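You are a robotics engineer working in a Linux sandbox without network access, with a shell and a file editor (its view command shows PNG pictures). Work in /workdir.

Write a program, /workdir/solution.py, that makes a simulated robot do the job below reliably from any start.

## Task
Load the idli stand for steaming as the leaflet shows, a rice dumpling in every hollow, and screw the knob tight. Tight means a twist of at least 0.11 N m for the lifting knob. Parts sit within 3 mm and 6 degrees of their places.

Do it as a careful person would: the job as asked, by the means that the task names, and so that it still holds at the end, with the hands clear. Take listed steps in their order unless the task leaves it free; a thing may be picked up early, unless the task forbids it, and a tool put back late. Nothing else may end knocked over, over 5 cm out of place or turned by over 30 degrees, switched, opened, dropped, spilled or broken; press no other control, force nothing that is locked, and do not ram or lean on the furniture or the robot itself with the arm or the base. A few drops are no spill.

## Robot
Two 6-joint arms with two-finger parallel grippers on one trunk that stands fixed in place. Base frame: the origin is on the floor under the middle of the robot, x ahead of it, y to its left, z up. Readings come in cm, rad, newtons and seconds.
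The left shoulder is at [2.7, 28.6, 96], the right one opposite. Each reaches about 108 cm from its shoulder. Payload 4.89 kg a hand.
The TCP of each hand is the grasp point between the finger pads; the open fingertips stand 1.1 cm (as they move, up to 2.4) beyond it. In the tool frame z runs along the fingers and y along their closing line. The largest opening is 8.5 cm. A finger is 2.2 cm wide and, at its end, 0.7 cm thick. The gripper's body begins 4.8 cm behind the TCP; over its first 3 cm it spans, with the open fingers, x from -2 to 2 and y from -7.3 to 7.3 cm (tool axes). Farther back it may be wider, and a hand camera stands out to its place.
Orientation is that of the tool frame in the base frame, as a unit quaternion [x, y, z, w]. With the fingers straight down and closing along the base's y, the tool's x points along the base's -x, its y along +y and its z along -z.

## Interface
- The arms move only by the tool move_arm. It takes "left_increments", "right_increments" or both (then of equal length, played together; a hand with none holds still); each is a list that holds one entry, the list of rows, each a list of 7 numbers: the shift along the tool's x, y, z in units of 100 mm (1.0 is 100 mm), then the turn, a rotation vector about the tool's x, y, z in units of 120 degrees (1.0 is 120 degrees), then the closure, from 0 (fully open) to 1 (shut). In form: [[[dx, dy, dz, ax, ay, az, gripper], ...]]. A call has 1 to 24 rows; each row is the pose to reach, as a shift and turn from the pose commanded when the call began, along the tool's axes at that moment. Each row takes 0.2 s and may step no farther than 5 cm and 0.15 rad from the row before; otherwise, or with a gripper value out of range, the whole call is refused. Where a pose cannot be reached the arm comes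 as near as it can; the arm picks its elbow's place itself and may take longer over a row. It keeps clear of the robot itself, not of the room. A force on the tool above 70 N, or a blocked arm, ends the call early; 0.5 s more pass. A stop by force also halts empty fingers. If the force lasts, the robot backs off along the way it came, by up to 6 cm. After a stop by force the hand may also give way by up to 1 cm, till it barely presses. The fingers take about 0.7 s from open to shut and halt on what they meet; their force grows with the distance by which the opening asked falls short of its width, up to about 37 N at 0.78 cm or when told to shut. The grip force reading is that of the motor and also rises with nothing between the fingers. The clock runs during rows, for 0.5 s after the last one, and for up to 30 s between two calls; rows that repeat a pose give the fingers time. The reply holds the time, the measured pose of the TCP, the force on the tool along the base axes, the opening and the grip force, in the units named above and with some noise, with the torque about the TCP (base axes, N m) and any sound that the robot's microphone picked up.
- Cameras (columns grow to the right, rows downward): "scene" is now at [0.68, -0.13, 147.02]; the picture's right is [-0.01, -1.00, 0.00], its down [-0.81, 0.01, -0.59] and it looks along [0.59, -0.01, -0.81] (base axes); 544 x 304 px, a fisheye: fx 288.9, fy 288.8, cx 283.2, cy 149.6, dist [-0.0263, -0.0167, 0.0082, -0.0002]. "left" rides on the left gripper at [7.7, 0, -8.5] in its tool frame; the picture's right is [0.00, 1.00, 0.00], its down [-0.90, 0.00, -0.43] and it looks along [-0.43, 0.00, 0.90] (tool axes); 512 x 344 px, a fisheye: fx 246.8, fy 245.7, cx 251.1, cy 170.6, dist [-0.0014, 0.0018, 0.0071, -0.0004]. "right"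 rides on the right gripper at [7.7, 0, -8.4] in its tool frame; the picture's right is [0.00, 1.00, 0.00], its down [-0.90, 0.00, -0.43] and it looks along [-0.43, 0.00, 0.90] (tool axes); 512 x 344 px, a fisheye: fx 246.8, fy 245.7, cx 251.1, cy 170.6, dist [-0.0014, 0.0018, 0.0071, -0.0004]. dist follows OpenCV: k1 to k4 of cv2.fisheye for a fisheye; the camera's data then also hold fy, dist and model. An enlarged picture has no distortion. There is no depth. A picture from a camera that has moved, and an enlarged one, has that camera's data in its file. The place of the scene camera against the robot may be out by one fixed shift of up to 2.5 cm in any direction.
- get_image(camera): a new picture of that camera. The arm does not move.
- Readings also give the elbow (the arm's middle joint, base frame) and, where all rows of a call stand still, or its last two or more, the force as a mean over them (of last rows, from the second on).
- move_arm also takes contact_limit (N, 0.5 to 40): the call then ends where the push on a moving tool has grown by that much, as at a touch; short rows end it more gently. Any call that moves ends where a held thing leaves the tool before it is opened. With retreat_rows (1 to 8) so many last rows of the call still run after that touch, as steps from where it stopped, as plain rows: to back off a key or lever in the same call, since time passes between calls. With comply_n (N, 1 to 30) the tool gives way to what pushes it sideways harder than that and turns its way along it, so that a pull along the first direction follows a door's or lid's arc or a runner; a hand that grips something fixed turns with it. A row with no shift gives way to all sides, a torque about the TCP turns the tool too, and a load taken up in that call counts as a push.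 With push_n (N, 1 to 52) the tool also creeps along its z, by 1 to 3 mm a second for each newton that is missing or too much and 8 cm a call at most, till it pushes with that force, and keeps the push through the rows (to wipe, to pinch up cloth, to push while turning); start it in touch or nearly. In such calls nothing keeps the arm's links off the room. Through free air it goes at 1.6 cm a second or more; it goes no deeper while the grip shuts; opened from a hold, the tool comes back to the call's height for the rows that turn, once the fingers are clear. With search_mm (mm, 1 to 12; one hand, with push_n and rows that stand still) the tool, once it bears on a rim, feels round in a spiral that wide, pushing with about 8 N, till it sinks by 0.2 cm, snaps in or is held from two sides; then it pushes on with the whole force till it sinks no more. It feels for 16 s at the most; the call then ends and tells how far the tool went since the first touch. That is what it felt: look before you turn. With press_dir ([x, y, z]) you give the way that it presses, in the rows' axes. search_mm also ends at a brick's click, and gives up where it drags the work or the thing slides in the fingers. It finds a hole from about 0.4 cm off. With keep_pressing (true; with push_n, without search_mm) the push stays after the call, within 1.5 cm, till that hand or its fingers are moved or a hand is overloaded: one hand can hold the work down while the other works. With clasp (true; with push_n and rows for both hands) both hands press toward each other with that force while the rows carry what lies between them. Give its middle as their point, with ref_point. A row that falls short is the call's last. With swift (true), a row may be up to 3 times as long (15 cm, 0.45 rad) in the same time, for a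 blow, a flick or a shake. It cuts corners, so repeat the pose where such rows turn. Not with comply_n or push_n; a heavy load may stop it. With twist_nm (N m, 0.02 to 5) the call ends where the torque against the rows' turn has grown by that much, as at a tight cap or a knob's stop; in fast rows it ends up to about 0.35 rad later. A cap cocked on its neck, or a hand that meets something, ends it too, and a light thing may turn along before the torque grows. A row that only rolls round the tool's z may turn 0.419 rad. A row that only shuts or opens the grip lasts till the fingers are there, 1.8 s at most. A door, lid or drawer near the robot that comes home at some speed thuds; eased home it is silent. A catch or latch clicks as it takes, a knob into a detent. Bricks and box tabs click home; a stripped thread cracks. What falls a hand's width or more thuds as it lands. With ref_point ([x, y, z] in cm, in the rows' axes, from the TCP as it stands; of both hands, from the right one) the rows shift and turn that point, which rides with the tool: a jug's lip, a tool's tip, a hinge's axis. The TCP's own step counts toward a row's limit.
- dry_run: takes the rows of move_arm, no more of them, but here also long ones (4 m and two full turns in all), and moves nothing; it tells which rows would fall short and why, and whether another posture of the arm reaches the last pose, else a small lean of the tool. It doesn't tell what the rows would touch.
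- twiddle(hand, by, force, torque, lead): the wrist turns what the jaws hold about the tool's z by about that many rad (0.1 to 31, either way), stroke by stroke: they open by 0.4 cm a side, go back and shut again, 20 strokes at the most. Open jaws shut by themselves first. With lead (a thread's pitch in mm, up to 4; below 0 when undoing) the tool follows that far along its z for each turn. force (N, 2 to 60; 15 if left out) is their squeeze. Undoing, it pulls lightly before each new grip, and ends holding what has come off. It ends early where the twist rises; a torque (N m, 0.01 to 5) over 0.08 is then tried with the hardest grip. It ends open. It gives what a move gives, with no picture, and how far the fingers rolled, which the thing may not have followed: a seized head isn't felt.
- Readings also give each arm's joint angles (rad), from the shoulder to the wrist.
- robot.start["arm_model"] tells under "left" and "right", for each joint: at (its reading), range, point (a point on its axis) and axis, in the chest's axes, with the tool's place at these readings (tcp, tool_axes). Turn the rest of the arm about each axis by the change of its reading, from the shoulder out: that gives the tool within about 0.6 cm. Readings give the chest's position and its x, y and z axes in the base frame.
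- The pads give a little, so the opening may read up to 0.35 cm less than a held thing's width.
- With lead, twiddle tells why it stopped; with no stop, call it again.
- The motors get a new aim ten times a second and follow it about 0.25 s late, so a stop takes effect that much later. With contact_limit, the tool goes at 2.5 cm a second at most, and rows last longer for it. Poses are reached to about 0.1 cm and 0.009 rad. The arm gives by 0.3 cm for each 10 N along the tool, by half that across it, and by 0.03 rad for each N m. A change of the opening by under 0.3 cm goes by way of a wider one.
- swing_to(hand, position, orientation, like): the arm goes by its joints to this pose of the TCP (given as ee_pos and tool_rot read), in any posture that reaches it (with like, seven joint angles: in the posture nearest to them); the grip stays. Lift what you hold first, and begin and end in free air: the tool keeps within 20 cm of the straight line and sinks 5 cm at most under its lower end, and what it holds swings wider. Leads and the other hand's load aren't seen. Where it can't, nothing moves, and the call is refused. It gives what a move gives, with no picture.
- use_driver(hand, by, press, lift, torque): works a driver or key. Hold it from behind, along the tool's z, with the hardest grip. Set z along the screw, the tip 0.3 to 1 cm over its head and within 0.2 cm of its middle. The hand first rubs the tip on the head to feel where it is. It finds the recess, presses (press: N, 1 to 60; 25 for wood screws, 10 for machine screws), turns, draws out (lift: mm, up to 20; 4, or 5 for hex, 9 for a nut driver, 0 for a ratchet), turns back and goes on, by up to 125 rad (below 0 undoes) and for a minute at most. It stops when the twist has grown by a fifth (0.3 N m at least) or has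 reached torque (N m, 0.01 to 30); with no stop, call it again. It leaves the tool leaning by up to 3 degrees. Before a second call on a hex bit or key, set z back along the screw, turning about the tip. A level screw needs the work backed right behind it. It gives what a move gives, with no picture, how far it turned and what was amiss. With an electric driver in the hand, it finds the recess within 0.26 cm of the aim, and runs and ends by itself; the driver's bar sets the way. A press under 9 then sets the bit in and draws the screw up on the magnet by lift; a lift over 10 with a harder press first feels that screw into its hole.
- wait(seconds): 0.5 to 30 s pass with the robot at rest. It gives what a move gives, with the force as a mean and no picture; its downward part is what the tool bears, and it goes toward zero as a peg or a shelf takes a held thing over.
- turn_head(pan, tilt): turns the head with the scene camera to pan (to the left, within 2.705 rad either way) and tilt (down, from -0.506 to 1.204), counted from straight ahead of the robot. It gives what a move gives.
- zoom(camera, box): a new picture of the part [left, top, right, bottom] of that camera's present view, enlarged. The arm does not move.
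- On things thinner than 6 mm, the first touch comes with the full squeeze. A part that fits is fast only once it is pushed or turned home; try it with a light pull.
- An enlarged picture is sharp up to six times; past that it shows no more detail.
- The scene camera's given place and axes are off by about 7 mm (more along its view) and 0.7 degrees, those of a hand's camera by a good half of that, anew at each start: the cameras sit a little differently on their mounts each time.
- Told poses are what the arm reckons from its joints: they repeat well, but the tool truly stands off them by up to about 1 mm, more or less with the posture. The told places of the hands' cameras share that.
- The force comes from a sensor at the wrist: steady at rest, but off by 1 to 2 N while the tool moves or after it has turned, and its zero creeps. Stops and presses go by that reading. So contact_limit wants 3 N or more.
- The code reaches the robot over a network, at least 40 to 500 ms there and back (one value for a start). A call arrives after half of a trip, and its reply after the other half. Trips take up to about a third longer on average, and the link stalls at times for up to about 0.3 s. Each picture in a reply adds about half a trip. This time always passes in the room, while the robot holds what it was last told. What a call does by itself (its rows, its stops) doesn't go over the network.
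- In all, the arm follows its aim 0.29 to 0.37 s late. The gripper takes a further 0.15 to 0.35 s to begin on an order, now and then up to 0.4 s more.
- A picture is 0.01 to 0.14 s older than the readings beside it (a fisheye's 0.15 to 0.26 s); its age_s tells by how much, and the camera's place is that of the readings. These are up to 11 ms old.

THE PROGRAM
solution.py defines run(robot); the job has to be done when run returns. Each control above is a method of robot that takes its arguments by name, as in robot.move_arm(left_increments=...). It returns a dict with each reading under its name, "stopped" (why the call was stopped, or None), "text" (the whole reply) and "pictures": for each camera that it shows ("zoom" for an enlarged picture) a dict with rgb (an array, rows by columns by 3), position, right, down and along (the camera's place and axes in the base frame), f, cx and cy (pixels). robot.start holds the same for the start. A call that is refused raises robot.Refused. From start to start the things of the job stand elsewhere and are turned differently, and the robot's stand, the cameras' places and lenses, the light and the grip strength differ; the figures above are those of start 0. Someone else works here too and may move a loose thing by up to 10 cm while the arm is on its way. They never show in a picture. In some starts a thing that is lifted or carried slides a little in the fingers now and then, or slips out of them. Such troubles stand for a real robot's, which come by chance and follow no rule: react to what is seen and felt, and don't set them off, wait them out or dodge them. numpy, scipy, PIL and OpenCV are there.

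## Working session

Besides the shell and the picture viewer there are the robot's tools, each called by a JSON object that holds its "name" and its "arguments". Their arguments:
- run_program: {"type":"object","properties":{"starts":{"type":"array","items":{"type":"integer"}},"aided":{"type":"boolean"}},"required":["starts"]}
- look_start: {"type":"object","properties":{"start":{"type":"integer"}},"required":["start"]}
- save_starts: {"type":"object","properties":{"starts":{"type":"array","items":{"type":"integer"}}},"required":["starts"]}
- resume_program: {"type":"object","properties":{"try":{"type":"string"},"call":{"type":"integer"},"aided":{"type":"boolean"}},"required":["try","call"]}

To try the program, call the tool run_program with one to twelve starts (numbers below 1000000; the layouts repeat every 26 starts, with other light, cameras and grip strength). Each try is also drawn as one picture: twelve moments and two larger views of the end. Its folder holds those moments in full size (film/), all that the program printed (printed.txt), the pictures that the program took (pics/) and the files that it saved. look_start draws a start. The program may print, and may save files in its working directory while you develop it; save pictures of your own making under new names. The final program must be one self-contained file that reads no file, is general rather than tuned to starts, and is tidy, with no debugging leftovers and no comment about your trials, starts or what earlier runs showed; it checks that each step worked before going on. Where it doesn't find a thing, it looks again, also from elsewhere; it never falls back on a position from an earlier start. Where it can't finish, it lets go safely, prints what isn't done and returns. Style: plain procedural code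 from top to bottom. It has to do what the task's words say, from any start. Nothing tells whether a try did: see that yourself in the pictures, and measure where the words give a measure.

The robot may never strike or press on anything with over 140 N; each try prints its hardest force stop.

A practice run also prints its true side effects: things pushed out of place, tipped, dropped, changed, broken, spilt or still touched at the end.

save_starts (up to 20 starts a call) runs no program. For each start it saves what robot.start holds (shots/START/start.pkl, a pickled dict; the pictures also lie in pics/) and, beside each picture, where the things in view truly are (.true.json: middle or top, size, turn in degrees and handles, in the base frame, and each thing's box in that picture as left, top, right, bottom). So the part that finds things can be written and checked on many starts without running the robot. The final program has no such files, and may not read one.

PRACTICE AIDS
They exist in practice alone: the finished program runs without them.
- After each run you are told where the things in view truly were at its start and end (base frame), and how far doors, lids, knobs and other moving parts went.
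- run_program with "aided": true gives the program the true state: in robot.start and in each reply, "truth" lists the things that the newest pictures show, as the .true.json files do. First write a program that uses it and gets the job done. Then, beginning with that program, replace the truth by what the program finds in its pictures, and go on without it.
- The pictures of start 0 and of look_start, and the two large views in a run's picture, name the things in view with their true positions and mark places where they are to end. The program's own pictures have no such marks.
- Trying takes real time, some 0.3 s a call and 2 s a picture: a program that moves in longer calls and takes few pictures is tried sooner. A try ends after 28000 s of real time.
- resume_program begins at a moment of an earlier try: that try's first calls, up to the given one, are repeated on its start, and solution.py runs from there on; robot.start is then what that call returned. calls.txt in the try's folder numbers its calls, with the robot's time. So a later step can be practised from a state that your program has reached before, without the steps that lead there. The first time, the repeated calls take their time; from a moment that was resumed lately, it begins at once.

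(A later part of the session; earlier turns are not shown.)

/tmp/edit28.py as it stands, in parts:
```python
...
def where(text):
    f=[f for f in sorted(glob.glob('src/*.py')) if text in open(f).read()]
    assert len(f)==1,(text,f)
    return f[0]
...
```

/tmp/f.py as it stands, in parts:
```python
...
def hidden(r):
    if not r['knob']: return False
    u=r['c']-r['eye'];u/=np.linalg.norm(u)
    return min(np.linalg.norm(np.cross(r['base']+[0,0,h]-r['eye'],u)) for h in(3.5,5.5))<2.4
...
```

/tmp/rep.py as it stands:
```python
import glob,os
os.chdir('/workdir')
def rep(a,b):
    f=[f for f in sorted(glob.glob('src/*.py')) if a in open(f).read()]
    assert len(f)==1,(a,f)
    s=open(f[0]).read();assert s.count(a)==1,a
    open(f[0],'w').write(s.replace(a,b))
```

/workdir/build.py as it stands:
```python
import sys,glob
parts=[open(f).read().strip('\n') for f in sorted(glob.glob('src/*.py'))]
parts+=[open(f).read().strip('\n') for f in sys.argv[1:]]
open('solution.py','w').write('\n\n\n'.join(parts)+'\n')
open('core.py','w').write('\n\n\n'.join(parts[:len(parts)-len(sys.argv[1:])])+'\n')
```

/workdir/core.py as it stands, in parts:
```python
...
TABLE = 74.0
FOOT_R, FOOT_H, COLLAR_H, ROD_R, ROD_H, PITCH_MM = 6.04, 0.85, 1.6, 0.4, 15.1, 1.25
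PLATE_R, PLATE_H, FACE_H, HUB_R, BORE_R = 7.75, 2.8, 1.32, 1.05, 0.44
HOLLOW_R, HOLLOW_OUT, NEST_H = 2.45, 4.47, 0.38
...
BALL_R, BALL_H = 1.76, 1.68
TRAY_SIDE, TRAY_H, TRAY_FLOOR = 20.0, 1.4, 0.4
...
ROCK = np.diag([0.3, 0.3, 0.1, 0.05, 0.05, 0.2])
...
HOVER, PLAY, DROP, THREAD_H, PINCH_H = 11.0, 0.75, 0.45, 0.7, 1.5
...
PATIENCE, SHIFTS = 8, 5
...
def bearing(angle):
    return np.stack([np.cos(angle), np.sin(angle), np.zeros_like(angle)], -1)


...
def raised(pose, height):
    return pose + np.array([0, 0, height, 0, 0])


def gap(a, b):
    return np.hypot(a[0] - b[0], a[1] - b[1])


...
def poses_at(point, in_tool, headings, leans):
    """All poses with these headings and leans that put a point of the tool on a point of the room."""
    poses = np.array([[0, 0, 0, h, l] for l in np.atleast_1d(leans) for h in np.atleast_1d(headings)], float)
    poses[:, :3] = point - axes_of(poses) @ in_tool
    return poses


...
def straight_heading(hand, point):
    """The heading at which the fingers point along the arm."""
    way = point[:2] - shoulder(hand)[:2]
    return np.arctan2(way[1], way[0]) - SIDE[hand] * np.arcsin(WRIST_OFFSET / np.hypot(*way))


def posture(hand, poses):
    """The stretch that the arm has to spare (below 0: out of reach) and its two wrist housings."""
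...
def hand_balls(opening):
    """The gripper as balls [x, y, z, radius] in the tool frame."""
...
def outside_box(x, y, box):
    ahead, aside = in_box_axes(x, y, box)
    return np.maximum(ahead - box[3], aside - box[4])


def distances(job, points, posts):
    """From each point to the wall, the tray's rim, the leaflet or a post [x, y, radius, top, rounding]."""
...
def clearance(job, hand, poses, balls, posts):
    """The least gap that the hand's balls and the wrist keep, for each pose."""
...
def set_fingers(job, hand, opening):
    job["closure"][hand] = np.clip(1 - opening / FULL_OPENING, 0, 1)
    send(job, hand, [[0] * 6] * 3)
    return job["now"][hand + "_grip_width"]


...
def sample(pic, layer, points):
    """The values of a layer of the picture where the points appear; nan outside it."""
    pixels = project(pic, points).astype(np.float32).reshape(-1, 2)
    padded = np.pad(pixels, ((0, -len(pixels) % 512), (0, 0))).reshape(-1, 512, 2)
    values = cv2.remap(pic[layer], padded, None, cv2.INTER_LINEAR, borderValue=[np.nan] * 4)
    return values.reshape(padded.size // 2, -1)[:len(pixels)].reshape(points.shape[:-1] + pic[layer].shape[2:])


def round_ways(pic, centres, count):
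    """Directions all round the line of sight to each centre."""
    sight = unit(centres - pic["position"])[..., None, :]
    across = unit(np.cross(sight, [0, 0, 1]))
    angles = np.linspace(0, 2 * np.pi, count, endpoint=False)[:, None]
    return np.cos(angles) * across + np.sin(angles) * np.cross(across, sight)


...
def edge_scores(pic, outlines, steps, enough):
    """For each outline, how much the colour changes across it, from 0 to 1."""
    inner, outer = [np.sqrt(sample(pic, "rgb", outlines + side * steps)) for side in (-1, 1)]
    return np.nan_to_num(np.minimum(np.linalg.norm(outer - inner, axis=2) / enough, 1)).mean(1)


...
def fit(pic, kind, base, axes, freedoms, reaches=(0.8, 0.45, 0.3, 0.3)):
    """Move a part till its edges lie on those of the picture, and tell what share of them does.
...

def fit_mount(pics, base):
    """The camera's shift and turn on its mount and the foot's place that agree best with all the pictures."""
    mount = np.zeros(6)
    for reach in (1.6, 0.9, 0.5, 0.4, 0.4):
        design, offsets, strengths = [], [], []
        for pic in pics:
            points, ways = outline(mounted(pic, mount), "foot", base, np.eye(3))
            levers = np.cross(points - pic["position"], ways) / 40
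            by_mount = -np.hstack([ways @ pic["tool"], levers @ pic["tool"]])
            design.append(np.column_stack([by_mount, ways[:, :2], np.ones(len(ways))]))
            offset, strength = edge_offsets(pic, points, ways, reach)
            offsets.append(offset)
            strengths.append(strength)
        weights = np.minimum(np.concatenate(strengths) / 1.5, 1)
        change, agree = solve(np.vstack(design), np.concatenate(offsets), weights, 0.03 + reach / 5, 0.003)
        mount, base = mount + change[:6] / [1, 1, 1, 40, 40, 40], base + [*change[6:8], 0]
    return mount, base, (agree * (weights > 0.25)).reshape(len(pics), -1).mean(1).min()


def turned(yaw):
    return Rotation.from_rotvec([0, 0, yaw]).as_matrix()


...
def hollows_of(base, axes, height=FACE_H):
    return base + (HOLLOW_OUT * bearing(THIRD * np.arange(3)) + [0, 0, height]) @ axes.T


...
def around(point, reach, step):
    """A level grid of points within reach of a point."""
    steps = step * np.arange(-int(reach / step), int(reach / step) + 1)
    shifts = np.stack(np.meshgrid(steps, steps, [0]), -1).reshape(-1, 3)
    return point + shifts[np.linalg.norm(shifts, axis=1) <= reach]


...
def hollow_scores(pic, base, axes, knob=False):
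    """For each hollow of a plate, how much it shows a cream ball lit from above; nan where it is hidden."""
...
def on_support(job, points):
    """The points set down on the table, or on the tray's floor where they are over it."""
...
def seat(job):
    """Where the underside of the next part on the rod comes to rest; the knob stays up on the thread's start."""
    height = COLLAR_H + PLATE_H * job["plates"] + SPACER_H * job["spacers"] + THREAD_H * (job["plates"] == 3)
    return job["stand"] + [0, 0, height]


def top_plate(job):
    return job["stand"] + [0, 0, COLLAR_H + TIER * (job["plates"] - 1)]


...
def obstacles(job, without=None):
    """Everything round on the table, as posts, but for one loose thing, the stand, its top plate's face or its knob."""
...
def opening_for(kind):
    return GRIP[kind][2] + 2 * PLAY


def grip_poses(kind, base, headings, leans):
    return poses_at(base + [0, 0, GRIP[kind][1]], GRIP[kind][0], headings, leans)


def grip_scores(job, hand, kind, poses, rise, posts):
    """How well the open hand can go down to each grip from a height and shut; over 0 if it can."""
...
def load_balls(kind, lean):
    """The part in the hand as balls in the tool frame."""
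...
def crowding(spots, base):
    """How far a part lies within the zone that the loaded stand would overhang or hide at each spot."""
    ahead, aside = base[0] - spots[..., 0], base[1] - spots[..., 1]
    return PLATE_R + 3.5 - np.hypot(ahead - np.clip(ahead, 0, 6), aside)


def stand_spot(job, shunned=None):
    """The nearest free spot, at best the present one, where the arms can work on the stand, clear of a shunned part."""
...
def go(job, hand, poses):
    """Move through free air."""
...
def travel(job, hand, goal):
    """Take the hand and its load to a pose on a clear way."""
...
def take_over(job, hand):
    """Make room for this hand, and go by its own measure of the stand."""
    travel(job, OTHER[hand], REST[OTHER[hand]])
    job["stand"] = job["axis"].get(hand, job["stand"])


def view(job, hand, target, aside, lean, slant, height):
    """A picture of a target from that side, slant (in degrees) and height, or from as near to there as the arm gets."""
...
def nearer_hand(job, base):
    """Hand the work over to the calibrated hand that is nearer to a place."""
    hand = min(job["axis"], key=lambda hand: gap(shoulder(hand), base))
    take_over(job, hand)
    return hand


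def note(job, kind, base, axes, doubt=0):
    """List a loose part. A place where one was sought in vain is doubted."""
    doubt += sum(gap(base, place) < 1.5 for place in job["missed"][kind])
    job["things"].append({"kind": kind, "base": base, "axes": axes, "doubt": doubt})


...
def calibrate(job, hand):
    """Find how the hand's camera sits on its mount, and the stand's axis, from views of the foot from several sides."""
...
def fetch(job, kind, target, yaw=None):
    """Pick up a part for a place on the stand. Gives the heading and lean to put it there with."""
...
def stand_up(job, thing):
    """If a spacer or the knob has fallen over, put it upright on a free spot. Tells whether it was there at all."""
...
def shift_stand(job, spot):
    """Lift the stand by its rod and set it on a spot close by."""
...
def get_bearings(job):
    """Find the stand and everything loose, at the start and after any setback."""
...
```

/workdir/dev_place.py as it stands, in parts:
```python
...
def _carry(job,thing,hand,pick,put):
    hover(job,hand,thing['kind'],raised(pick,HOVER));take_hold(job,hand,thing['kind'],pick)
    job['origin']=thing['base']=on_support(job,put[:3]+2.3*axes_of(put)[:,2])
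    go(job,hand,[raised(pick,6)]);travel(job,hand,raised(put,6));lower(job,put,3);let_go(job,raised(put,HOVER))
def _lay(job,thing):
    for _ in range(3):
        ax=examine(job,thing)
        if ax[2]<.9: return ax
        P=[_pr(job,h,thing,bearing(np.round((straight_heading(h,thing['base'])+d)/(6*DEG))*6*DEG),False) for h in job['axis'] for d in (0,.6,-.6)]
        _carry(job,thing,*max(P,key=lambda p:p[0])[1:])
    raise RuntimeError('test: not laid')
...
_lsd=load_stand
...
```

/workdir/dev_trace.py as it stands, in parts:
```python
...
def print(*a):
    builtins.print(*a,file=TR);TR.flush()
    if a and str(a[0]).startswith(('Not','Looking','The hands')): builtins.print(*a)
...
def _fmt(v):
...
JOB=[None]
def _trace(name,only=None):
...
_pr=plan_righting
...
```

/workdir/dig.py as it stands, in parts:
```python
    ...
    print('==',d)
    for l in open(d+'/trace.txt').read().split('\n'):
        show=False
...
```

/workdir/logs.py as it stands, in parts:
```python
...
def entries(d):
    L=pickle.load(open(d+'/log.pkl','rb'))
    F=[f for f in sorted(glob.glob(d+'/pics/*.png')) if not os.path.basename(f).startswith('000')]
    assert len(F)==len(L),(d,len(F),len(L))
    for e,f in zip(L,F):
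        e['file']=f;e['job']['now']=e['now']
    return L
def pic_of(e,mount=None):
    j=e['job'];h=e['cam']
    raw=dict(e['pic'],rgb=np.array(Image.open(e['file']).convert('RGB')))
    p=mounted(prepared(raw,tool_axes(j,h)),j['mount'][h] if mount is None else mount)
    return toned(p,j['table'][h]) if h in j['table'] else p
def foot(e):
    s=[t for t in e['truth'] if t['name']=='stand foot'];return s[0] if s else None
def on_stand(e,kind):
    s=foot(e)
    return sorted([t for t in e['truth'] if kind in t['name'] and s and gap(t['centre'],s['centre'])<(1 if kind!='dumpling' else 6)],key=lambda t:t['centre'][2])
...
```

```bash
cd /workdir && cat > /tmp/e1.py <<'EOF'
import sys;sys.path.insert(0,'/tmp')
from rep import rep
rep('''        rings = centre + BALL_R * np.multiply.outer([0.4, 0.6, 0.8, 1.0], round_ways(pic, centre, 24))
        cream, light = np.percentile(sample(pic, "yellow", rings[:3]), 80), sample(pic, "colour", rings)[..., 2]
        shading = np.median(light[:2, 2:11]) - np.median(light[2:, 16:21])
''','''        rings = centre + BALL_R * np.multiply.outer(np.linspace(0.4, 1, 7), round_ways(pic, centre, 24))
        cream, light = np.median(sample(pic, "yellow", rings[:, 13:]), 1).max(), sample(pic, "colour", rings)[..., 2]
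        shading = np.median(light[:3, 2:11]) - np.median(light[4:, 16:21])
''')
rep('''10 * cream + roundness + shading / 4''','''10 * cream + roundness / 2 + shading / 4''')
rep('''"""For each hollow of a plate, how much it shows a cream ball lit from above; nan where it is hidden."""''',
'''"""For each hollow of a plate, how much it shows a cream ball lit from above; nan where it is hidden.

    The colour is read from the ball's lower half, as glare may bleach its top.
    """''')
EOF
python3 /tmp/e1.py && python3 build.py && cat > t_occ3.py <<'EOF'
import sys
from logs import *
from multiprocessing import Pool
def one(d):
    R=[];C=[]
    try: L=entries(d)
    except Exception as x: print(d,x);return R
    for e in L:
        j=e['job']
        if e['tag'] not in('fill_hollow','inspect_stand') or not j.get('plates') or not foot(e): continue
        if j['held']: continue
        p=pic_of(e);base,axes,q=fit(p,'plate',top_plate(j),turned(j['yaw']),ROCK)
        if gap(base,j['stand'])>.6 or q<.25: continue
        if [t for t in on_stand(e,'plate') if t['centre'][2]>base[2]+3]: continue
        S=hollow_scores(p,base,axes,bool(on_stand(e,'knob')))
        for k,n in enumerate(hollows_of(base,axes,NEST_H)):
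            lab=any(np.linalg.norm(np.array(t['centre'])-n-[0,0,BALL_H])<1.2 for t in e['truth'] if 'dumpling' in t['name'])
            if lab!=(k in j['filled']) and not lab: continue
            if np.isfinite(S[k]): R.append((S[k],lab,d[5:],e['n'],k,e['tag']))
    return R
if __name__=='__main__':
    R=sum(Pool(2).map(one,sys.argv[1:]),[])
    F=sorted(r for r in R if r[1]);E=sorted(r for r in R if not r[1])[::-1]
    print(len(F),len(E))
    for r in F[:10]+E[:10]: print('%.2f'%r[0],*r[1:])
    print(np.percentile([r[0] for r in F],[1,5,50]),np.percentile([r[0] for r in E],[99,95,50]))
EOF
ls -d runs/02[2-9]*/ runs/03*/ runs/04*/ | sed 's#/$##' | while read d; do [ -f $d/log.pkl ] && echo $d; done > /tmp/aided.txt
python3 t_occ3.py $(cat /tmp/aided.txt)
cat > t_cal3.py <<'EOF'
import sys,re
from logs import *
src=open('core.py').read()
a=src.index('def fit_mount');b=src.index('def turned(')
exec(re.sub(r'\.mean\(1\)\.min\(\)','.mean(1)',src[a:b]).replace('def fit_mount','def fm'))
rng=np.random.default_rng(0)
for d in sys.argv[1:]:
    L=entries(d)
    for cam in('right','left'):
        C=[e for e in L if e['tag']=='calibrate' and e['cam']==cam][-4:]
        if len(C)<4 or not foot(C[-1]): continue
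        P=[pic_of(e,np.zeros(6)) for e in C];t=np.array([*foot(C[-1])['centre'][:2],74])
        m,b,q=fm(P,C[-1]['job']['stand'])
        s='%s %s err %.2f q %s'%(d[5:],cam[0],gap(b,t),q.round(2))
        for sh in (.5,1,1.8):
            k=rng.integers(1,4);v=sh*bearing(np.array(rng.uniform(0,6.28)));Q=[dict(p) for p in P]
            for p in Q[:k]: p['told']=(p['told'][0]+v,p['told'][1])
            m2,b2,q2=fm(Q,C[-1]['job']['stand']);s+=' | %.1f k%d err %.2f min %.2f mean %.2f m%.1f'%(sh,k,gap(b2,b),q2.min(),q2.mean(),np.abs(m2[:3]).max())
        print(s)
EOF
python3 t_cal3.py $(cat /tmp/aided.txt) > /tmp/cal3.txt; wc -l /tmp/cal3.txt; python3 - <<'EOF'
import re,numpy as np
L=open('/tmp/cal3.txt').read().split('\n')[:-1]
Q=[np.array(re.search(r'q \[(.*?)\]',l).group(1).split(),float) for l in L]
o=np.argsort([q.min() for q in Q])
for i in o[:12]: print(L[i][:60])
print(np.percentile([q.mean() for q in Q],[0,2,10,50]))
B=np.array([[float(x) for x in m] for l in L for m in re.findall(r'\| (\S+) k(\d) err (\S+) min (\S+) mean (\S+) m(\S+)',l)])
for name,ok in (('min>.55',B[:,3]>.55),('min>.35,mean>.62',(B[:,3]>.35)&(B[:,4]>.62)),('min>.4',B[:,3]>.4)):
    ok=ok&(B[:,5]<2);print(name,ok.sum(),len(B),'bad accepted',(ok&(B[:,2]>.2)).sum())
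EOF
```

```text
1796 431
0.02 True 029_start62 340 1 inspect_stand
0.17 True 029_start63 242 2 inspect_stand
0.22 True 033_start60 254 1 inspect_stand
0.28 True 033_start60 252 1 inspect_stand
0.44 True 033_start65 233 0 inspect_stand
0.96 True 029_start62 338 1 inspect_stand
0.97 True 029_start62 416 1 inspect_stand
1.00 True 029_start62 340 2 inspect_stand
1.01 True 044_start3000 292 0 inspect_stand
1.07 True 044_start3000 329 0 inspect_stand
0.81 False 034_start66 222 1 fill_hollow
0.79 False 022_start17 159 1 fill_hollow
0.75 False 040_start73 369 1 fill_hollow
0.75 False 041_start78 386 1 fill_hollow
0.75 False 023_start23 100 1 fill_hollow
0.74 False 040_start74 207 1 fill_hollow
0.73 False 034_start69 154 1 fill_hollow
0.73 False 026_start56 217 1 fill_hollow
0.72 False 022_start12 141 1 fill_hollow
0.72 False 041_start75 250 1 fill_hollow
[1.12782242 1.32433652 1.59512102] [0.74584158 0.68174363 0.37059284]
128 /tmp/cal3.txt
044_start3000 r err 0.16 q [0.85 0.85 0.68 0.56] | 0.5 k3 er
023_start24 r err 0.12 q [0.87 0.83 0.81 0.67] | 0.5 k2 err 
022_start19 r err 0.11 q [0.84 0.83 0.85 0.7 ] | 0.5 k3 err 
041_start72 r err 0.09 q [0.81 0.71 0.81 0.76] | 0.5 k1 err 
040_start72 r err 0.10 q [0.87 0.71 0.82 0.73] | 0.5 k1 err 
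041_start77 r err 0.20 q [0.81 0.71 0.83 0.78] | 0.5 k2 err 
023_start55 l err 0.04 q [0.88 0.83 0.85 0.72] | 0.5 k3 err 
022_start19 l err 0.02 q [0.81 0.72 0.83 0.81] | 0.5 k3 err 
029_start61 r err 0.15 q [0.82 0.85 0.85 0.72] | 0.5 k2 err 
029_start60 l err 0.08 q [0.85 0.84 0.79 0.72] | 0.5 k2 err 
024_start2 r err 0.17 q [0.88 0.76 0.87 0.72] | 0.5 k1 err 0
042_start72 r err 0.08 q [0.79 0.72 0.86 0.73] | 0.5 k3 err 
[0.735   0.77385 0.80175 0.84125]
min>.55 75 384 bad accepted 75
min>.35,mean>.62 109 384 bad accepted 109
min>.4 92 384 bad accepted 92
```

```bash
cd /workdir && cat > /tmp/e2.py <<'EOF'
import sys;sys.path.insert(0,'/tmp')
from rep import rep
rep('FILLED = 1.03','FILLED = 0.92')
rep('''    return mount, base, (agree * (weights > 0.25)).reshape(len(pics), -1).mean(1).min()
''','''    agree, seen = agree.reshape(len(pics), -1), weights.reshape(len(pics), -1) > 0.25
    return mount, base, np.min(np.mean(agree * seen, 1) / np.maximum(seen.mean(1), 0.6))
''')
EOF
python3 /tmp/e2.py; python3 build.py
cat > /tmp/b.py <<'EOF'
import sys,re;sys.path.insert(0,'/workdir')
from logs import *
for d in open('/tmp/aided.txt').read().split():
    T=open(d+'/trace.txt').read().split('\n')
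    forced='def _slip' in open(d+'/solution.py').read() or 'FORCED' in '\n'.join(T).upper()
    L=None
    for i,l in enumerate(T):
        m=re.match(r'Looking again, as the (spacer|knob|dumpling) (slipped|did not go|is not seen on)',l)
        if not m: continue
        n=[int(x) for t in T[:i] for x in re.findall(r'#(\d+)',t)][-1]
        L=L or entries(d)
        before=[e for e in L if e['n']<=n][-1];after=[e for e in L if e['n']>n][:12]
        B=[t['centre'] for e in L if e['n']<=n and e['tag']!='thread' and not e['job']['held'] for t in e['truth'] if m[1] in t['name']]
        st=before['job']['stand'];new={}
        for e in after:
            for t in e['truth']:
                if m[1] in t['name'] and min(np.linalg.norm(np.subtract(t['centre'],b)) for b in B)>1 and not(m[1]=='dumpling' and t['centre'][2]>77 and 4<gap(t['centre'],st)<4.9): new[tuple(np.round(t['centre']))]=t
        print(d[5:],'F' if forced else ' ',m[1],m[2],'pl',before['job']['plates'],'from r%.0f'%gap(before['job']['origin'] if before['tag']!='fetch' else before['now'][before['cam']+'_ee_pos'],st),before['tag'],'->',[('r%.1f'%gap(t['centre'],st),round(t['centre'][2]-74,1),t['tilt']) for t in new.values()])
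EOF
python3 /tmp/b.py; cat dev_slip.py
```

```text
023_start55   spacer slipped pl 2 from r44 fetch -> [('r31.8', 1.4, 90)]
023_start55   spacer is not seen on pl 2 from r32 thread -> [('r5.0', 8.3, 90)]
026_start22 F dumpling slipped pl 2 from r35 fetch -> []
026_start22 F spacer slipped pl 2 from r60 fetch -> [('r19.4', 1.0, 90)]
026_start22 F spacer slipped pl 2 from r33 fetch -> [('r10.1', 0.9, 0)]
026_start55 F dumpling slipped pl 1 from r17 fill_hollow -> []
026_start55 F spacer slipped pl 1 from r41 fetch -> [('r27.5', 1.0, 90)]
026_start55 F spacer slipped pl 1 from r41 examine -> [('r28.3', 0.9, 0)]
026_start55 F spacer slipped pl 1 from r28 fetch -> [('r31.8', 0.9, 180)]
026_start55 F spacer slipped pl 1 from r30 fetch -> [('r25.7', 1.0, 90)]
026_start56 F dumpling slipped pl 2 from r33 fill_hollow -> []
026_start56 F dumpling slipped pl 3 from r36 fetch -> [('r21.0', 1.7, 110)]
026_start56 F knob slipped pl 3 from r13 fetch -> [('r15.8', 1.7, 90)]
026_start56 F knob slipped pl 3 from r23 fetch -> [('r20.9', 1.7, 180)]
026_start57 F dumpling slipped pl 1 from r15 fetch -> []
026_start57 F spacer slipped pl 1 from r11 thread -> [('r0.1', 5.3, 0)]
026_start58 F spacer slipped pl 1 from r11 fetch -> [('r15.8', 1.0, 90)]
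026_start58 F spacer slipped pl 1 from r13 fetch -> [('r10.1', 1.0, 90)]
026_start58 F knob slipped pl 3 from r50 fetch -> [('r34.0', 2.1, 0)]
026_start58 F knob slipped pl 3 from r34 fetch -> [('r29.0', 2.1, 0)]
026_start59 F spacer slipped pl 1 from r16 fetch -> [('r3.5', 3.8, 90)]
026_start59 F spacer slipped pl 1 from r51 fetch -> [('r36.4', 1.3, 0)]
026_start59 F dumpling slipped pl 2 from r25 fetch -> [('r12.0', 1.7, 0)]
029_start62 F spacer slipped pl 1 from r13 fetch -> [('r10.6', 1.0, 90)]
034_start66 F spacer slipped pl 1 from r13 fetch -> [('r11.7', 0.9, 0)]
034_start67 F dumpling slipped pl 2 from r15 fill_hollow -> []
034_start69 F spacer slipped pl 2 from r13 thread -> [('r0.2', 10.0, 0)]
034_start69 F dumpling slipped pl 3 from r34 fetch -> [('r23.1', 1.7, 180)]
034_start69 F knob slipped pl 3 from r24 thread -> [('r6.7', 13.9, 179)]
034_start70 F dumpling slipped pl 2 from r28 fetch -> [('r12.9', 1.7, 0)]
034_start70 F dumpling slipped pl 2 from r13 fill_hollow -> []
034_start71 F dumpling slipped pl 3 from r46 fetch -> [('r38.5', 1.7, 80)]
041_start72   spacer slipped pl 1 from r61 examine -> [('r56.8', 1.0, 90)]
041_start79   spacer slipped pl 1 from r23 fetch -> [('r21.7', 1.0, 90)]
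041_start81   spacer slipped pl 1 from r23 examine -> [('r77.4', -73.0, 90)]
042_start82   spacer slipped pl 2 from r14 fetch -> [('r11.4', 1.0, 90)]
044_start3001   knob slipped pl 3 from r18 fetch -> [('r23.1', 1.7, 90)]
CHANCE={'plate':0.35,'spacer':0.35,'knob':0.5,'dumpling':0.1,'foot':0}
SL={'at':None,'rng':None,'count':{}}
_th=take_hold
def take_hold(job,hand,kind,pose):
    SL['at']=None
    _th(job,hand,kind,pose)
    if SL['rng'] is None: SL['rng']=np.random.default_rng(int(abs(job['stand'][0])*1000))
    key=(kind,used(job,kind) if kind!='foot' else 0)
    if sys._getframe(1).f_code.co_name=='fetch' and SL['rng'].uniform()<CHANCE[kind] and SL['count'].get(key,0)<2:
        SL['at']=job['now']['time']+SL['rng'].uniform(1.5,5.5);SL['count'][key]=SL['count'].get(key,0)+1
_sd=send
def send(job,hand,rows,**o):
    if SL['at'] is None or not job['held'] or hand!=job['hand'] or o: return _sd(job,hand,rows,**o)
    k=max(int((SL['at']-job['now']['time'])/0.2),0)
    if k>=len(rows): return _sd(job,hand,rows,**o)
    SL['at']=None;c=job['closure'][hand];op=1-(GRIP[job['held']][2]+1.0)/8.5
    rows=list(rows)[:k+4];rows+=[rows[-1]]*2
    job['now']=job['robot'].move_arm(**{hand+'_increments':[[[float(v) for v in r]+[float(c if i<k else op)] for i,r in enumerate(rows)]]})
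    print('FORCED SLIP',job['held'],_fmt(pose_of(job,hand)),'stand',_fmt(job['stand']));SL['show']=job['held']
    return _sd(job,hand,[[0]*6]*4) or 'slip'
_ts=take_stock
def take_stock(job,pics):
    _ts(job,pics)
    T={}
    for e in LOG[-8:]:
        for t in e['truth']: T[(t['name'],tuple(t['centre']))]=t
    T=[t for t in T.values() if t['name']!='stand foot' and 'tray' not in t['name']]
    st=job['stand'];odd=[]
    for t in T:
        kd=[k for k in COUNT if k in t['name']]
        if not kd: continue
        kd=kd[0];z=t['centre'][2]-on_support(job,np.array(t['centre'],float))[2]-dict(plate=1.4,spacer=.95,knob=1.75,dumpling=1.68)[kd]
        if gap(t['centre'],st)<(5.5 if kd=='dumpling' else 0.8) and z>1: continue
        known=any(o['kind']==kd and gap(o['base'],t['centre'])<1.2 for o in job['things'])
        if abs(z)>0.3 or (t['tilt']>2 and kd!='dumpling') or not known: odd.append('%s %s tilt %d%s'%(kd,t['centre'],t['tilt'],'' if known else ' UNSEEN'))
    if odd: print('   ODD',odd)
```

```bash
cd /workdir && cat > /tmp/e3.py <<'EOF'
import sys;sys.path.insert(0,'/tmp')
from rep import rep
rep('''    """The points set down on the table, or on the tray's floor where they are over it."""
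    points = points.copy()
    points[..., 2] = TABLE
    if job["tray"] is not None:
        points[..., 2] += TRAY_FLOOR * (outside_box(points[..., 0], points[..., 1], job["tray"]) < -0.5)
    return points
''','''    """The points set down on what is under them: the table, the tray's floor or the stand's top plate."""
    x, y, z = np.moveaxis(points, -1, 0)
    floor = TABLE if job["tray"] is None else TABLE + TRAY_FLOOR * (outside_box(x, y, job["tray"]) < -0.5)
    over_plate = (z > TABLE + PLATE_H) & (gap((x, y), job["stand"]) < PLATE_R)
    return np.stack([x, y, np.where(over_plate, top_plate(job)[2] + RIM_H, floor)], -1)
''')
rep('PLATE_R, PLATE_H, FACE_H, HUB_R, BORE_R = 7.75, 2.8, 1.32, 1.05, 0.44','PLATE_R, PLATE_H, FACE_H, RIM_H, HUB_R, BORE_R = 7.75, 2.8, 1.32, 1.5, 1.05, 0.44')
rep('"plate": [(0, 0, PLATE_R, 1.2, 1.5, 48)','"plate": [(0, 0, PLATE_R, 1.2, RIM_H, 48)')
rep('''"plate": [(PLATE_R, 1.5, 0), (HUB_R, PLATE_H, 0)], "foot"''','''"plate": [(PLATE_R, RIM_H, 0), (HUB_R, PLATE_H, 0)], "foot"''')
rep('''    needed = crowding(job["stand"], thing["base"]) > 0 and job["shifts"] < SHIFTS
''','''    needed = crowding(job["stand"], thing["base"]) > 0 and thing["base"][2] < TABLE + 1 and job["shifts"] < SHIFTS
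''')
rep('''def find_rod(job, kind, pose):''','''def search_stand(job, kind):
    """Seek a lost spacer or knob on the stand's top plate, under the plates' rims and lastly behind the stand."""
    pics = []
    for hand, aside in LOW_VIEWS:
        take_over(job, hand)
        pics.append(view(job, hand, job["stand"], aside, 32, 45, 26))
    places = find_small(pics, kind, on_support(job, around(seat(job), PLATE_R - 0.5, 0.25)), 1)
    ring = around(job["stand"], PLATE_R + 3, 0.25)
    ring = ring[(gap(ring.T, job["stand"]) > FOOT_R + 0.5) & (distances(job, ring, obstacles(job, "stand")) > 1)]
    places += [base for pic in pics for base in find_small([pic], kind, ring, kind == "spacer")][:1]
    for base in places + [job["stand"] + [PLATE_R, 0, 0]] * (job["shifts"] < 2):
        note(job, kind, base, np.eye(3))
        if stand_up(job, job["things"][-1]):
            return
        job["things"].pop()


def find_rod(job, kind, pose):''')
rep('''                loose -= stand_up(job, thing)
''','''                loose -= stand_up(job, thing)
        if loose:
            search_stand(job, kind)
''')
rep('''CLOSE_VIEWS = [(-55, 25, 38, 20), (0, 15, 22, 22), (55, 25, 38, 20)]
''','''CLOSE_VIEWS = [(-55, 25, 38, 20), (0, 15, 22, 22), (55, 25, 38, 20)]
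LOW_VIEWS = [("left", -70), ("left", -15), ("right", -15), ("right", 35), ("right", 85)]
''')
EOF
python3 /tmp/e3.py; python3 build.py; python3 lint.py
cat > dev_onplate.py <<'EOF'
# needs dev_trace.py and dev_place.py before it
DR={'rng':None,'done':set(),'under':False}
_thr=thread
def thread(job,kind):
    rng=DR['rng'];key=(kind,job['plates'])
    if kind=='spacer' and DR['under']:
        DR['under']=False;DR['done'].add(key);raise RuntimeError('test: survey for the hidden spacer')
    if kind=='plate' or key in DR['done']: return _thr(job,kind)
    DR['done'].add(key)
    grip=fetch(job,kind,seat(job));hand=job['hand']
    balls=np.vstack([hand_balls(opening_for(kind)),load_balls(kind,grip[1])])
    for _ in range(500):
        spot=top_plate(job)+rng.uniform(2.3,6)*bearing(np.array(rng.uniform(0,6.3)))+[0,0,3.9+rng.uniform(0,1.0)]
        p=grip_poses(kind,spot,*grip)
        if min(clearance(job,hand,raised(p,h),balls,obstacles(job))[0] for h in (0,3,6,9,12))>0.0 and posture(hand,raised(p,12))[0][0]>1: break
    travel(job,hand,raised(p[0],12));go(job,hand,[p[0]])
    print('DROP',kind,_fmt(spot-job['stand']));set_fingers(job,hand,opening_for(kind));raise RuntimeError('test: dropped the '+kind)
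def _place2(job,thing,rng):
    ax=_lay(job,thing)
    sc,hand,pick,_=_pr(job,'right',thing,ax,True)
    for _ in range(300):
        hd=rng.uniform(-1,1)*1.5+straight_heading(hand,thing['base']);a=bearing(hd+np.pi/2)
        n=bearing(np.array(rng.uniform(0,2*np.pi)));c=abs(a@n)
        spot=job['stand']+(6.15+.95*c+1.03*np.sqrt(1-c*c))*n
        put=poses_at([*spot[:2],TABLE+PINCH_H],np.array([.7,0,2.37]),hd,pick[4]);put[:,2]+=.4*np.sin(pick[4])
        if grip_scores(job,hand,'spacer',put,HOVER,obstacles(job,thing))[0]>0: break
    else: raise RuntimeError('test: no place')
    print('PLACE',_fmt(spot-job['stand']))
    _carry(job,thing,hand,pick,put[0]);thing['base']=on_support(job,spot)
def load_stand(job):
    JOB[0]=job
    rng=DR['rng']=np.random.default_rng(int(abs(job['now']['left_ee_pos'][0])*100)+SEED)
    if rng.uniform()<UNDER:
        try:
            get_bearings(job)
            if gap(stand_spot(job),job['stand'])>0: shift_stand(job,stand_spot(job))
            calibrate(job,'left')
            _place2(job,[t for t in job['things'] if t['kind']=='spacer'][0],rng);DR['under']=True
        except RuntimeError as e:
            print('Not placed',e)
    print('TEST BEGINS')
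    return _lsd(job)
for n in ('search_stand',): _trace(n)
_fs=find_small
def find_small(pics,kind,bases,count):
    r=_fs(pics,kind,bases,count)
    if 'search_stand' in (sys._getframe(1).f_code.co_name,sys._getframe(2).f_code.co_name): print('   find_small',len(pics),kind,[_fmt(b-JOB[0]['stand']) for b in r])
    return r
SEED=0;UNDER=0.7
EOF
python3 build.py dev_trace.py dev_place.py dev_onplate.py
```

```text
shadows gap a
shadows along_path a
shadows send row
shadows plan_transfer a
shadows plan_righting row
unused set() long [] lines 1532
```

{"name": "run_program", "arguments": {"starts": [85,86,87], "aided": true}}

```text
start 85: the program ran to its end; ended at 1410 s after 636 calls; force stops 0; side effects: none; picture: runs/045_start85/film.png
truly, at the start (base frame, cm): stand foot middle [88.2, -9.3, 81.5], turned -2.0 degrees; idli plate middle [71.4, 5.0, 75.4], turned -96.0 degrees; rice dumpling middle [92.4, -52.0, 75.7], turned -143.0 degrees; rice dumpling middle [90.7, -23.1, 75.7], turned 109.0 degrees; rice dumpling middle [66.2, -56.5, 75.7], turned 0.0 degrees; brass spacer middle [73.4, -59.3, 74.9], turned -70.0 degrees; idli plate middle [67.1, 33.0, 75.4], turned -139.0 degrees; rice dumpling middle [81.3, -20.2, 75.7], turned 167.0 degrees; rice dumpling middle [69.3, -26.7, 75.7], turned -95.0 degrees; rice dumpling middle [62.2, -28.3, 75.7], turned 131.0 degrees; brass spacer middle [71.2, -9.8, 74.9], turned 179.0 degrees; idli plate middle [94.3, 27.3, 75.4], turned -55.0 degrees; rice dumpling middle [65.4, -12.0, 75.7], turned -107.0 degrees; rice dumpling middle [83.2, -38.0, 76.1], turned 42.0 degrees; rice dumpling middle [90.9, -36.7, 75.7], turned 43.0 degrees; lifting knob middle [106.3, -49.3, 75.7],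 turned -59.0 degrees
truly, at the end (base frame, cm): stand foot middle [89.4, -18.5, 81.5], turned -2.0 degrees; idli plate middle [89.3, -18.6, 77.0], turned -79.0 degrees; rice dumpling middle [92.2, -22.1, 87.0], turned -132.0 degrees; rice dumpling middle [84.9, -19.5, 87.0], turned 59.0 degrees; idli plate middle [89.3, -18.6, 86.4], turned 160.0 degrees; rice dumpling middle [90.8, -14.5, 77.6], turned 102.0 degrees; rice dumpling middle [84.9, -19.3, 82.3], turned -93.0 degrees; rice dumpling middle [91.0, -14.5, 87.0], turned 156.0 degrees; idli plate middle [89.4, -18.6, 81.7], turned -80.0 degrees; rice dumpling middle [85.0, -19.5, 77.6], turned -109.0 degrees; rice dumpling middle [90.9, -14.5, 82.3], turned 3.0 degrees; lifting knob middle [89.4, -18.5, 89.5], turned -104.0 degrees
Looking again, as test: survey for the hidden spacer.
Looking again, as test: dropped the spacer.
Looking again, as the spacer did not go on the rod.
Looking again, as test: dropped the knob.

start 86: the program ran to its end; ended at 1724 s after 669 calls; force stops 0; side effects: none; picture: runs/045_start86/film.png
truly, at the start (base frame, cm): stand foot middle [90.1, -7.5, 81.5], turned -32.0 degrees; idli plate middle [71.2, 6.6, 75.4], turned -86.0 degrees; rice dumpling middle [65.9, -26.9, 75.7], turned -73.0 degrees; rice dumpling middle [92.4, -22.0, 75.7], turned -124.0 degrees; rice dumpling middle [62.6, -50.3, 75.7], turned 70.0 degrees; brass spacer middle [69.6, -17.5, 74.9], turned -129.0 degrees; idli plate middle [70.9, 26.3, 75.4], turned 178.0 degrees; rice dumpling middle [91.6, -35.7, 75.7], turned 83.0 degrees; rice dumpling middle [67.1, -57.9, 75.7], turned -99.0 degrees; rice dumpling middle [77.5, -55.4, 75.7], turned 53.0 degrees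; brass spacer middle [75.3, -27.8, 74.9], turned -113.0 degrees; idli plate middle [89.7, 16.9, 75.4], turned -92.0 degrees; rice dumpling middle [92.6, -46.3, 75.7], turned -76.0 degrees; rice dumpling middle [90.7, -28.2, 75.7], turned 94.0 degrees; rice dumpling middle [100.7, -35.2, 75.7], turned 157.0 degrees; lifting knob middle [107.8, -44.4, 75.7], turned 12.0 degrees
truly, at the end (base frame, cm): stand foot middle [88.3, -16.3, 81.5], turned -37.0 degrees; idli plate middle [88.2, -16.3, 77.0], turned -73.0 degrees; rice dumpling middle [89.3, -11.8, 82.3], turned -110.0 degrees; rice dumpling middle [89.2, -11.8, 77.6], turned -166.0 degrees; rice dumpling middle [89.5, -11.9, 87.0], turned 104.0 degrees; idli plate middle [88.3, -16.3, 86.4], turned 166.0 degrees; rice dumpling middle [84.1, -17.7, 77.6], turned 95.0 degrees; rice dumpling middle [84.1, -17.5, 87.0], turned -71.0 degrees; rice dumpling middle [91.5, -19.5, 87.0], turned 108.0 degrees; idli plate middle [88.3, -16.3, 81.7], turned -73.0 degrees; rice dumpling middle [83.9, -17.5, 82.3], turned -65.0 degrees; lifting knob middle [88.3, -16.3, 89.5], turned -106.0 degrees
Looking again, as test: survey for the hidden spacer.
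Looking again, as test: dropped the spacer.
Looking again, as test: dropped the knob.
Looking again, as no hand could get at the knob.

start 87: the program ran to its end; ended at 1605 s after 675 calls; force stops 0; side effects: none; picture: runs/045_start87/film.png
truly, at the start (base frame, cm): stand foot middle [85.0, -13.9, 81.5], turned -170.0 degrees; idli plate middle [74.9, 7.3, 75.4], turned 34.0 degrees; rice dumpling middle [100.1, -34.5, 75.7], turned -179.0 degrees; rice dumpling middle [66.9, -30.5, 75.7], turned 158.0 degrees; rice dumpling middle [67.9, -21.3, 75.7], turned 58.0 degrees; brass spacer middle [95.0, -35.2, 74.9], turned 4.0 degrees; idli plate middle [95.1, 35.1, 75.4], turned -145.0 degrees; rice dumpling middle [69.4, -8.1, 75.7], turned 153.0 degrees; rice dumpling middle [71.2, -55.1, 75.7], turned 39.0 degrees; rice dumpling middle [72.8, -14.6, 75.7], turned 130.0 degrees; brass spacer middle [95.4, -43.3, 74.9], turned -131.0 degrees; idli plate middle [97.3, 8.8, 75.4], turned -90.0 degrees; rice dumpling middle [67.3, -48.4, 75.7], turned -53.0 degrees; rice dumpling middle [80.9, -44.8, 76.1], turned -63.0 degrees; rice dumpling middle [96.9, -48.9, 75.7], turned -19.0 degrees; lifting knob middle [96.5, -6.5, 75.7], turned -83.0 degrees
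truly, at the end (base frame, cm): stand foot middle [85.0, -13.9, 81.5], turned -170.0 degrees; idli plate middle [85.0, -14.0, 77.0], turned 49.0 degrees; rice dumpling middle [88.4, -17.0, 82.3], turned 147.0 degrees; rice dumpling middle [86.1, -9.4, 82.3], turned 123.0 degrees; rice dumpling middle [80.9, -15.3, 77.6], turned 61.0 degrees; idli plate middle [85.0, -13.9, 86.4], turned 169.0 degrees; rice dumpling middle [81.0, -15.2, 87.0], turned 74.0 degrees; rice dumpling middle [85.9, -9.5, 77.6], turned 82.0 degrees; brass spacer middle [85.0, -13.9, 84.0], turned 56.0 degrees; idli plate middle [85.1, -13.9, 81.7], turned -73.0 degrees; rice dumpling middle [88.4, -16.7, 87.0], turned -41.0 degrees; rice dumpling middle [81.0, -15.3, 82.3], turned 32.0 degrees; rice dumpling middle [86.0, -9.5, 87.0], turned 20.0 degrees; lifting knob middle [85.0, -13.9, 89.5], turned -70.0 degrees
Looking again, as the spacer slipped out of the fingers.
Looking again, as the spacer slipped out of the fingers.
Looking again, as the fingers did not get hold of the spacer.
Looking again, as the spacer slipped out of the fingers.
Looking again, as the fingers did not get hold of the plate.
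Looking again, as the plate slipped out of the fingers.
Looking again, as test: dropped the knob.
```

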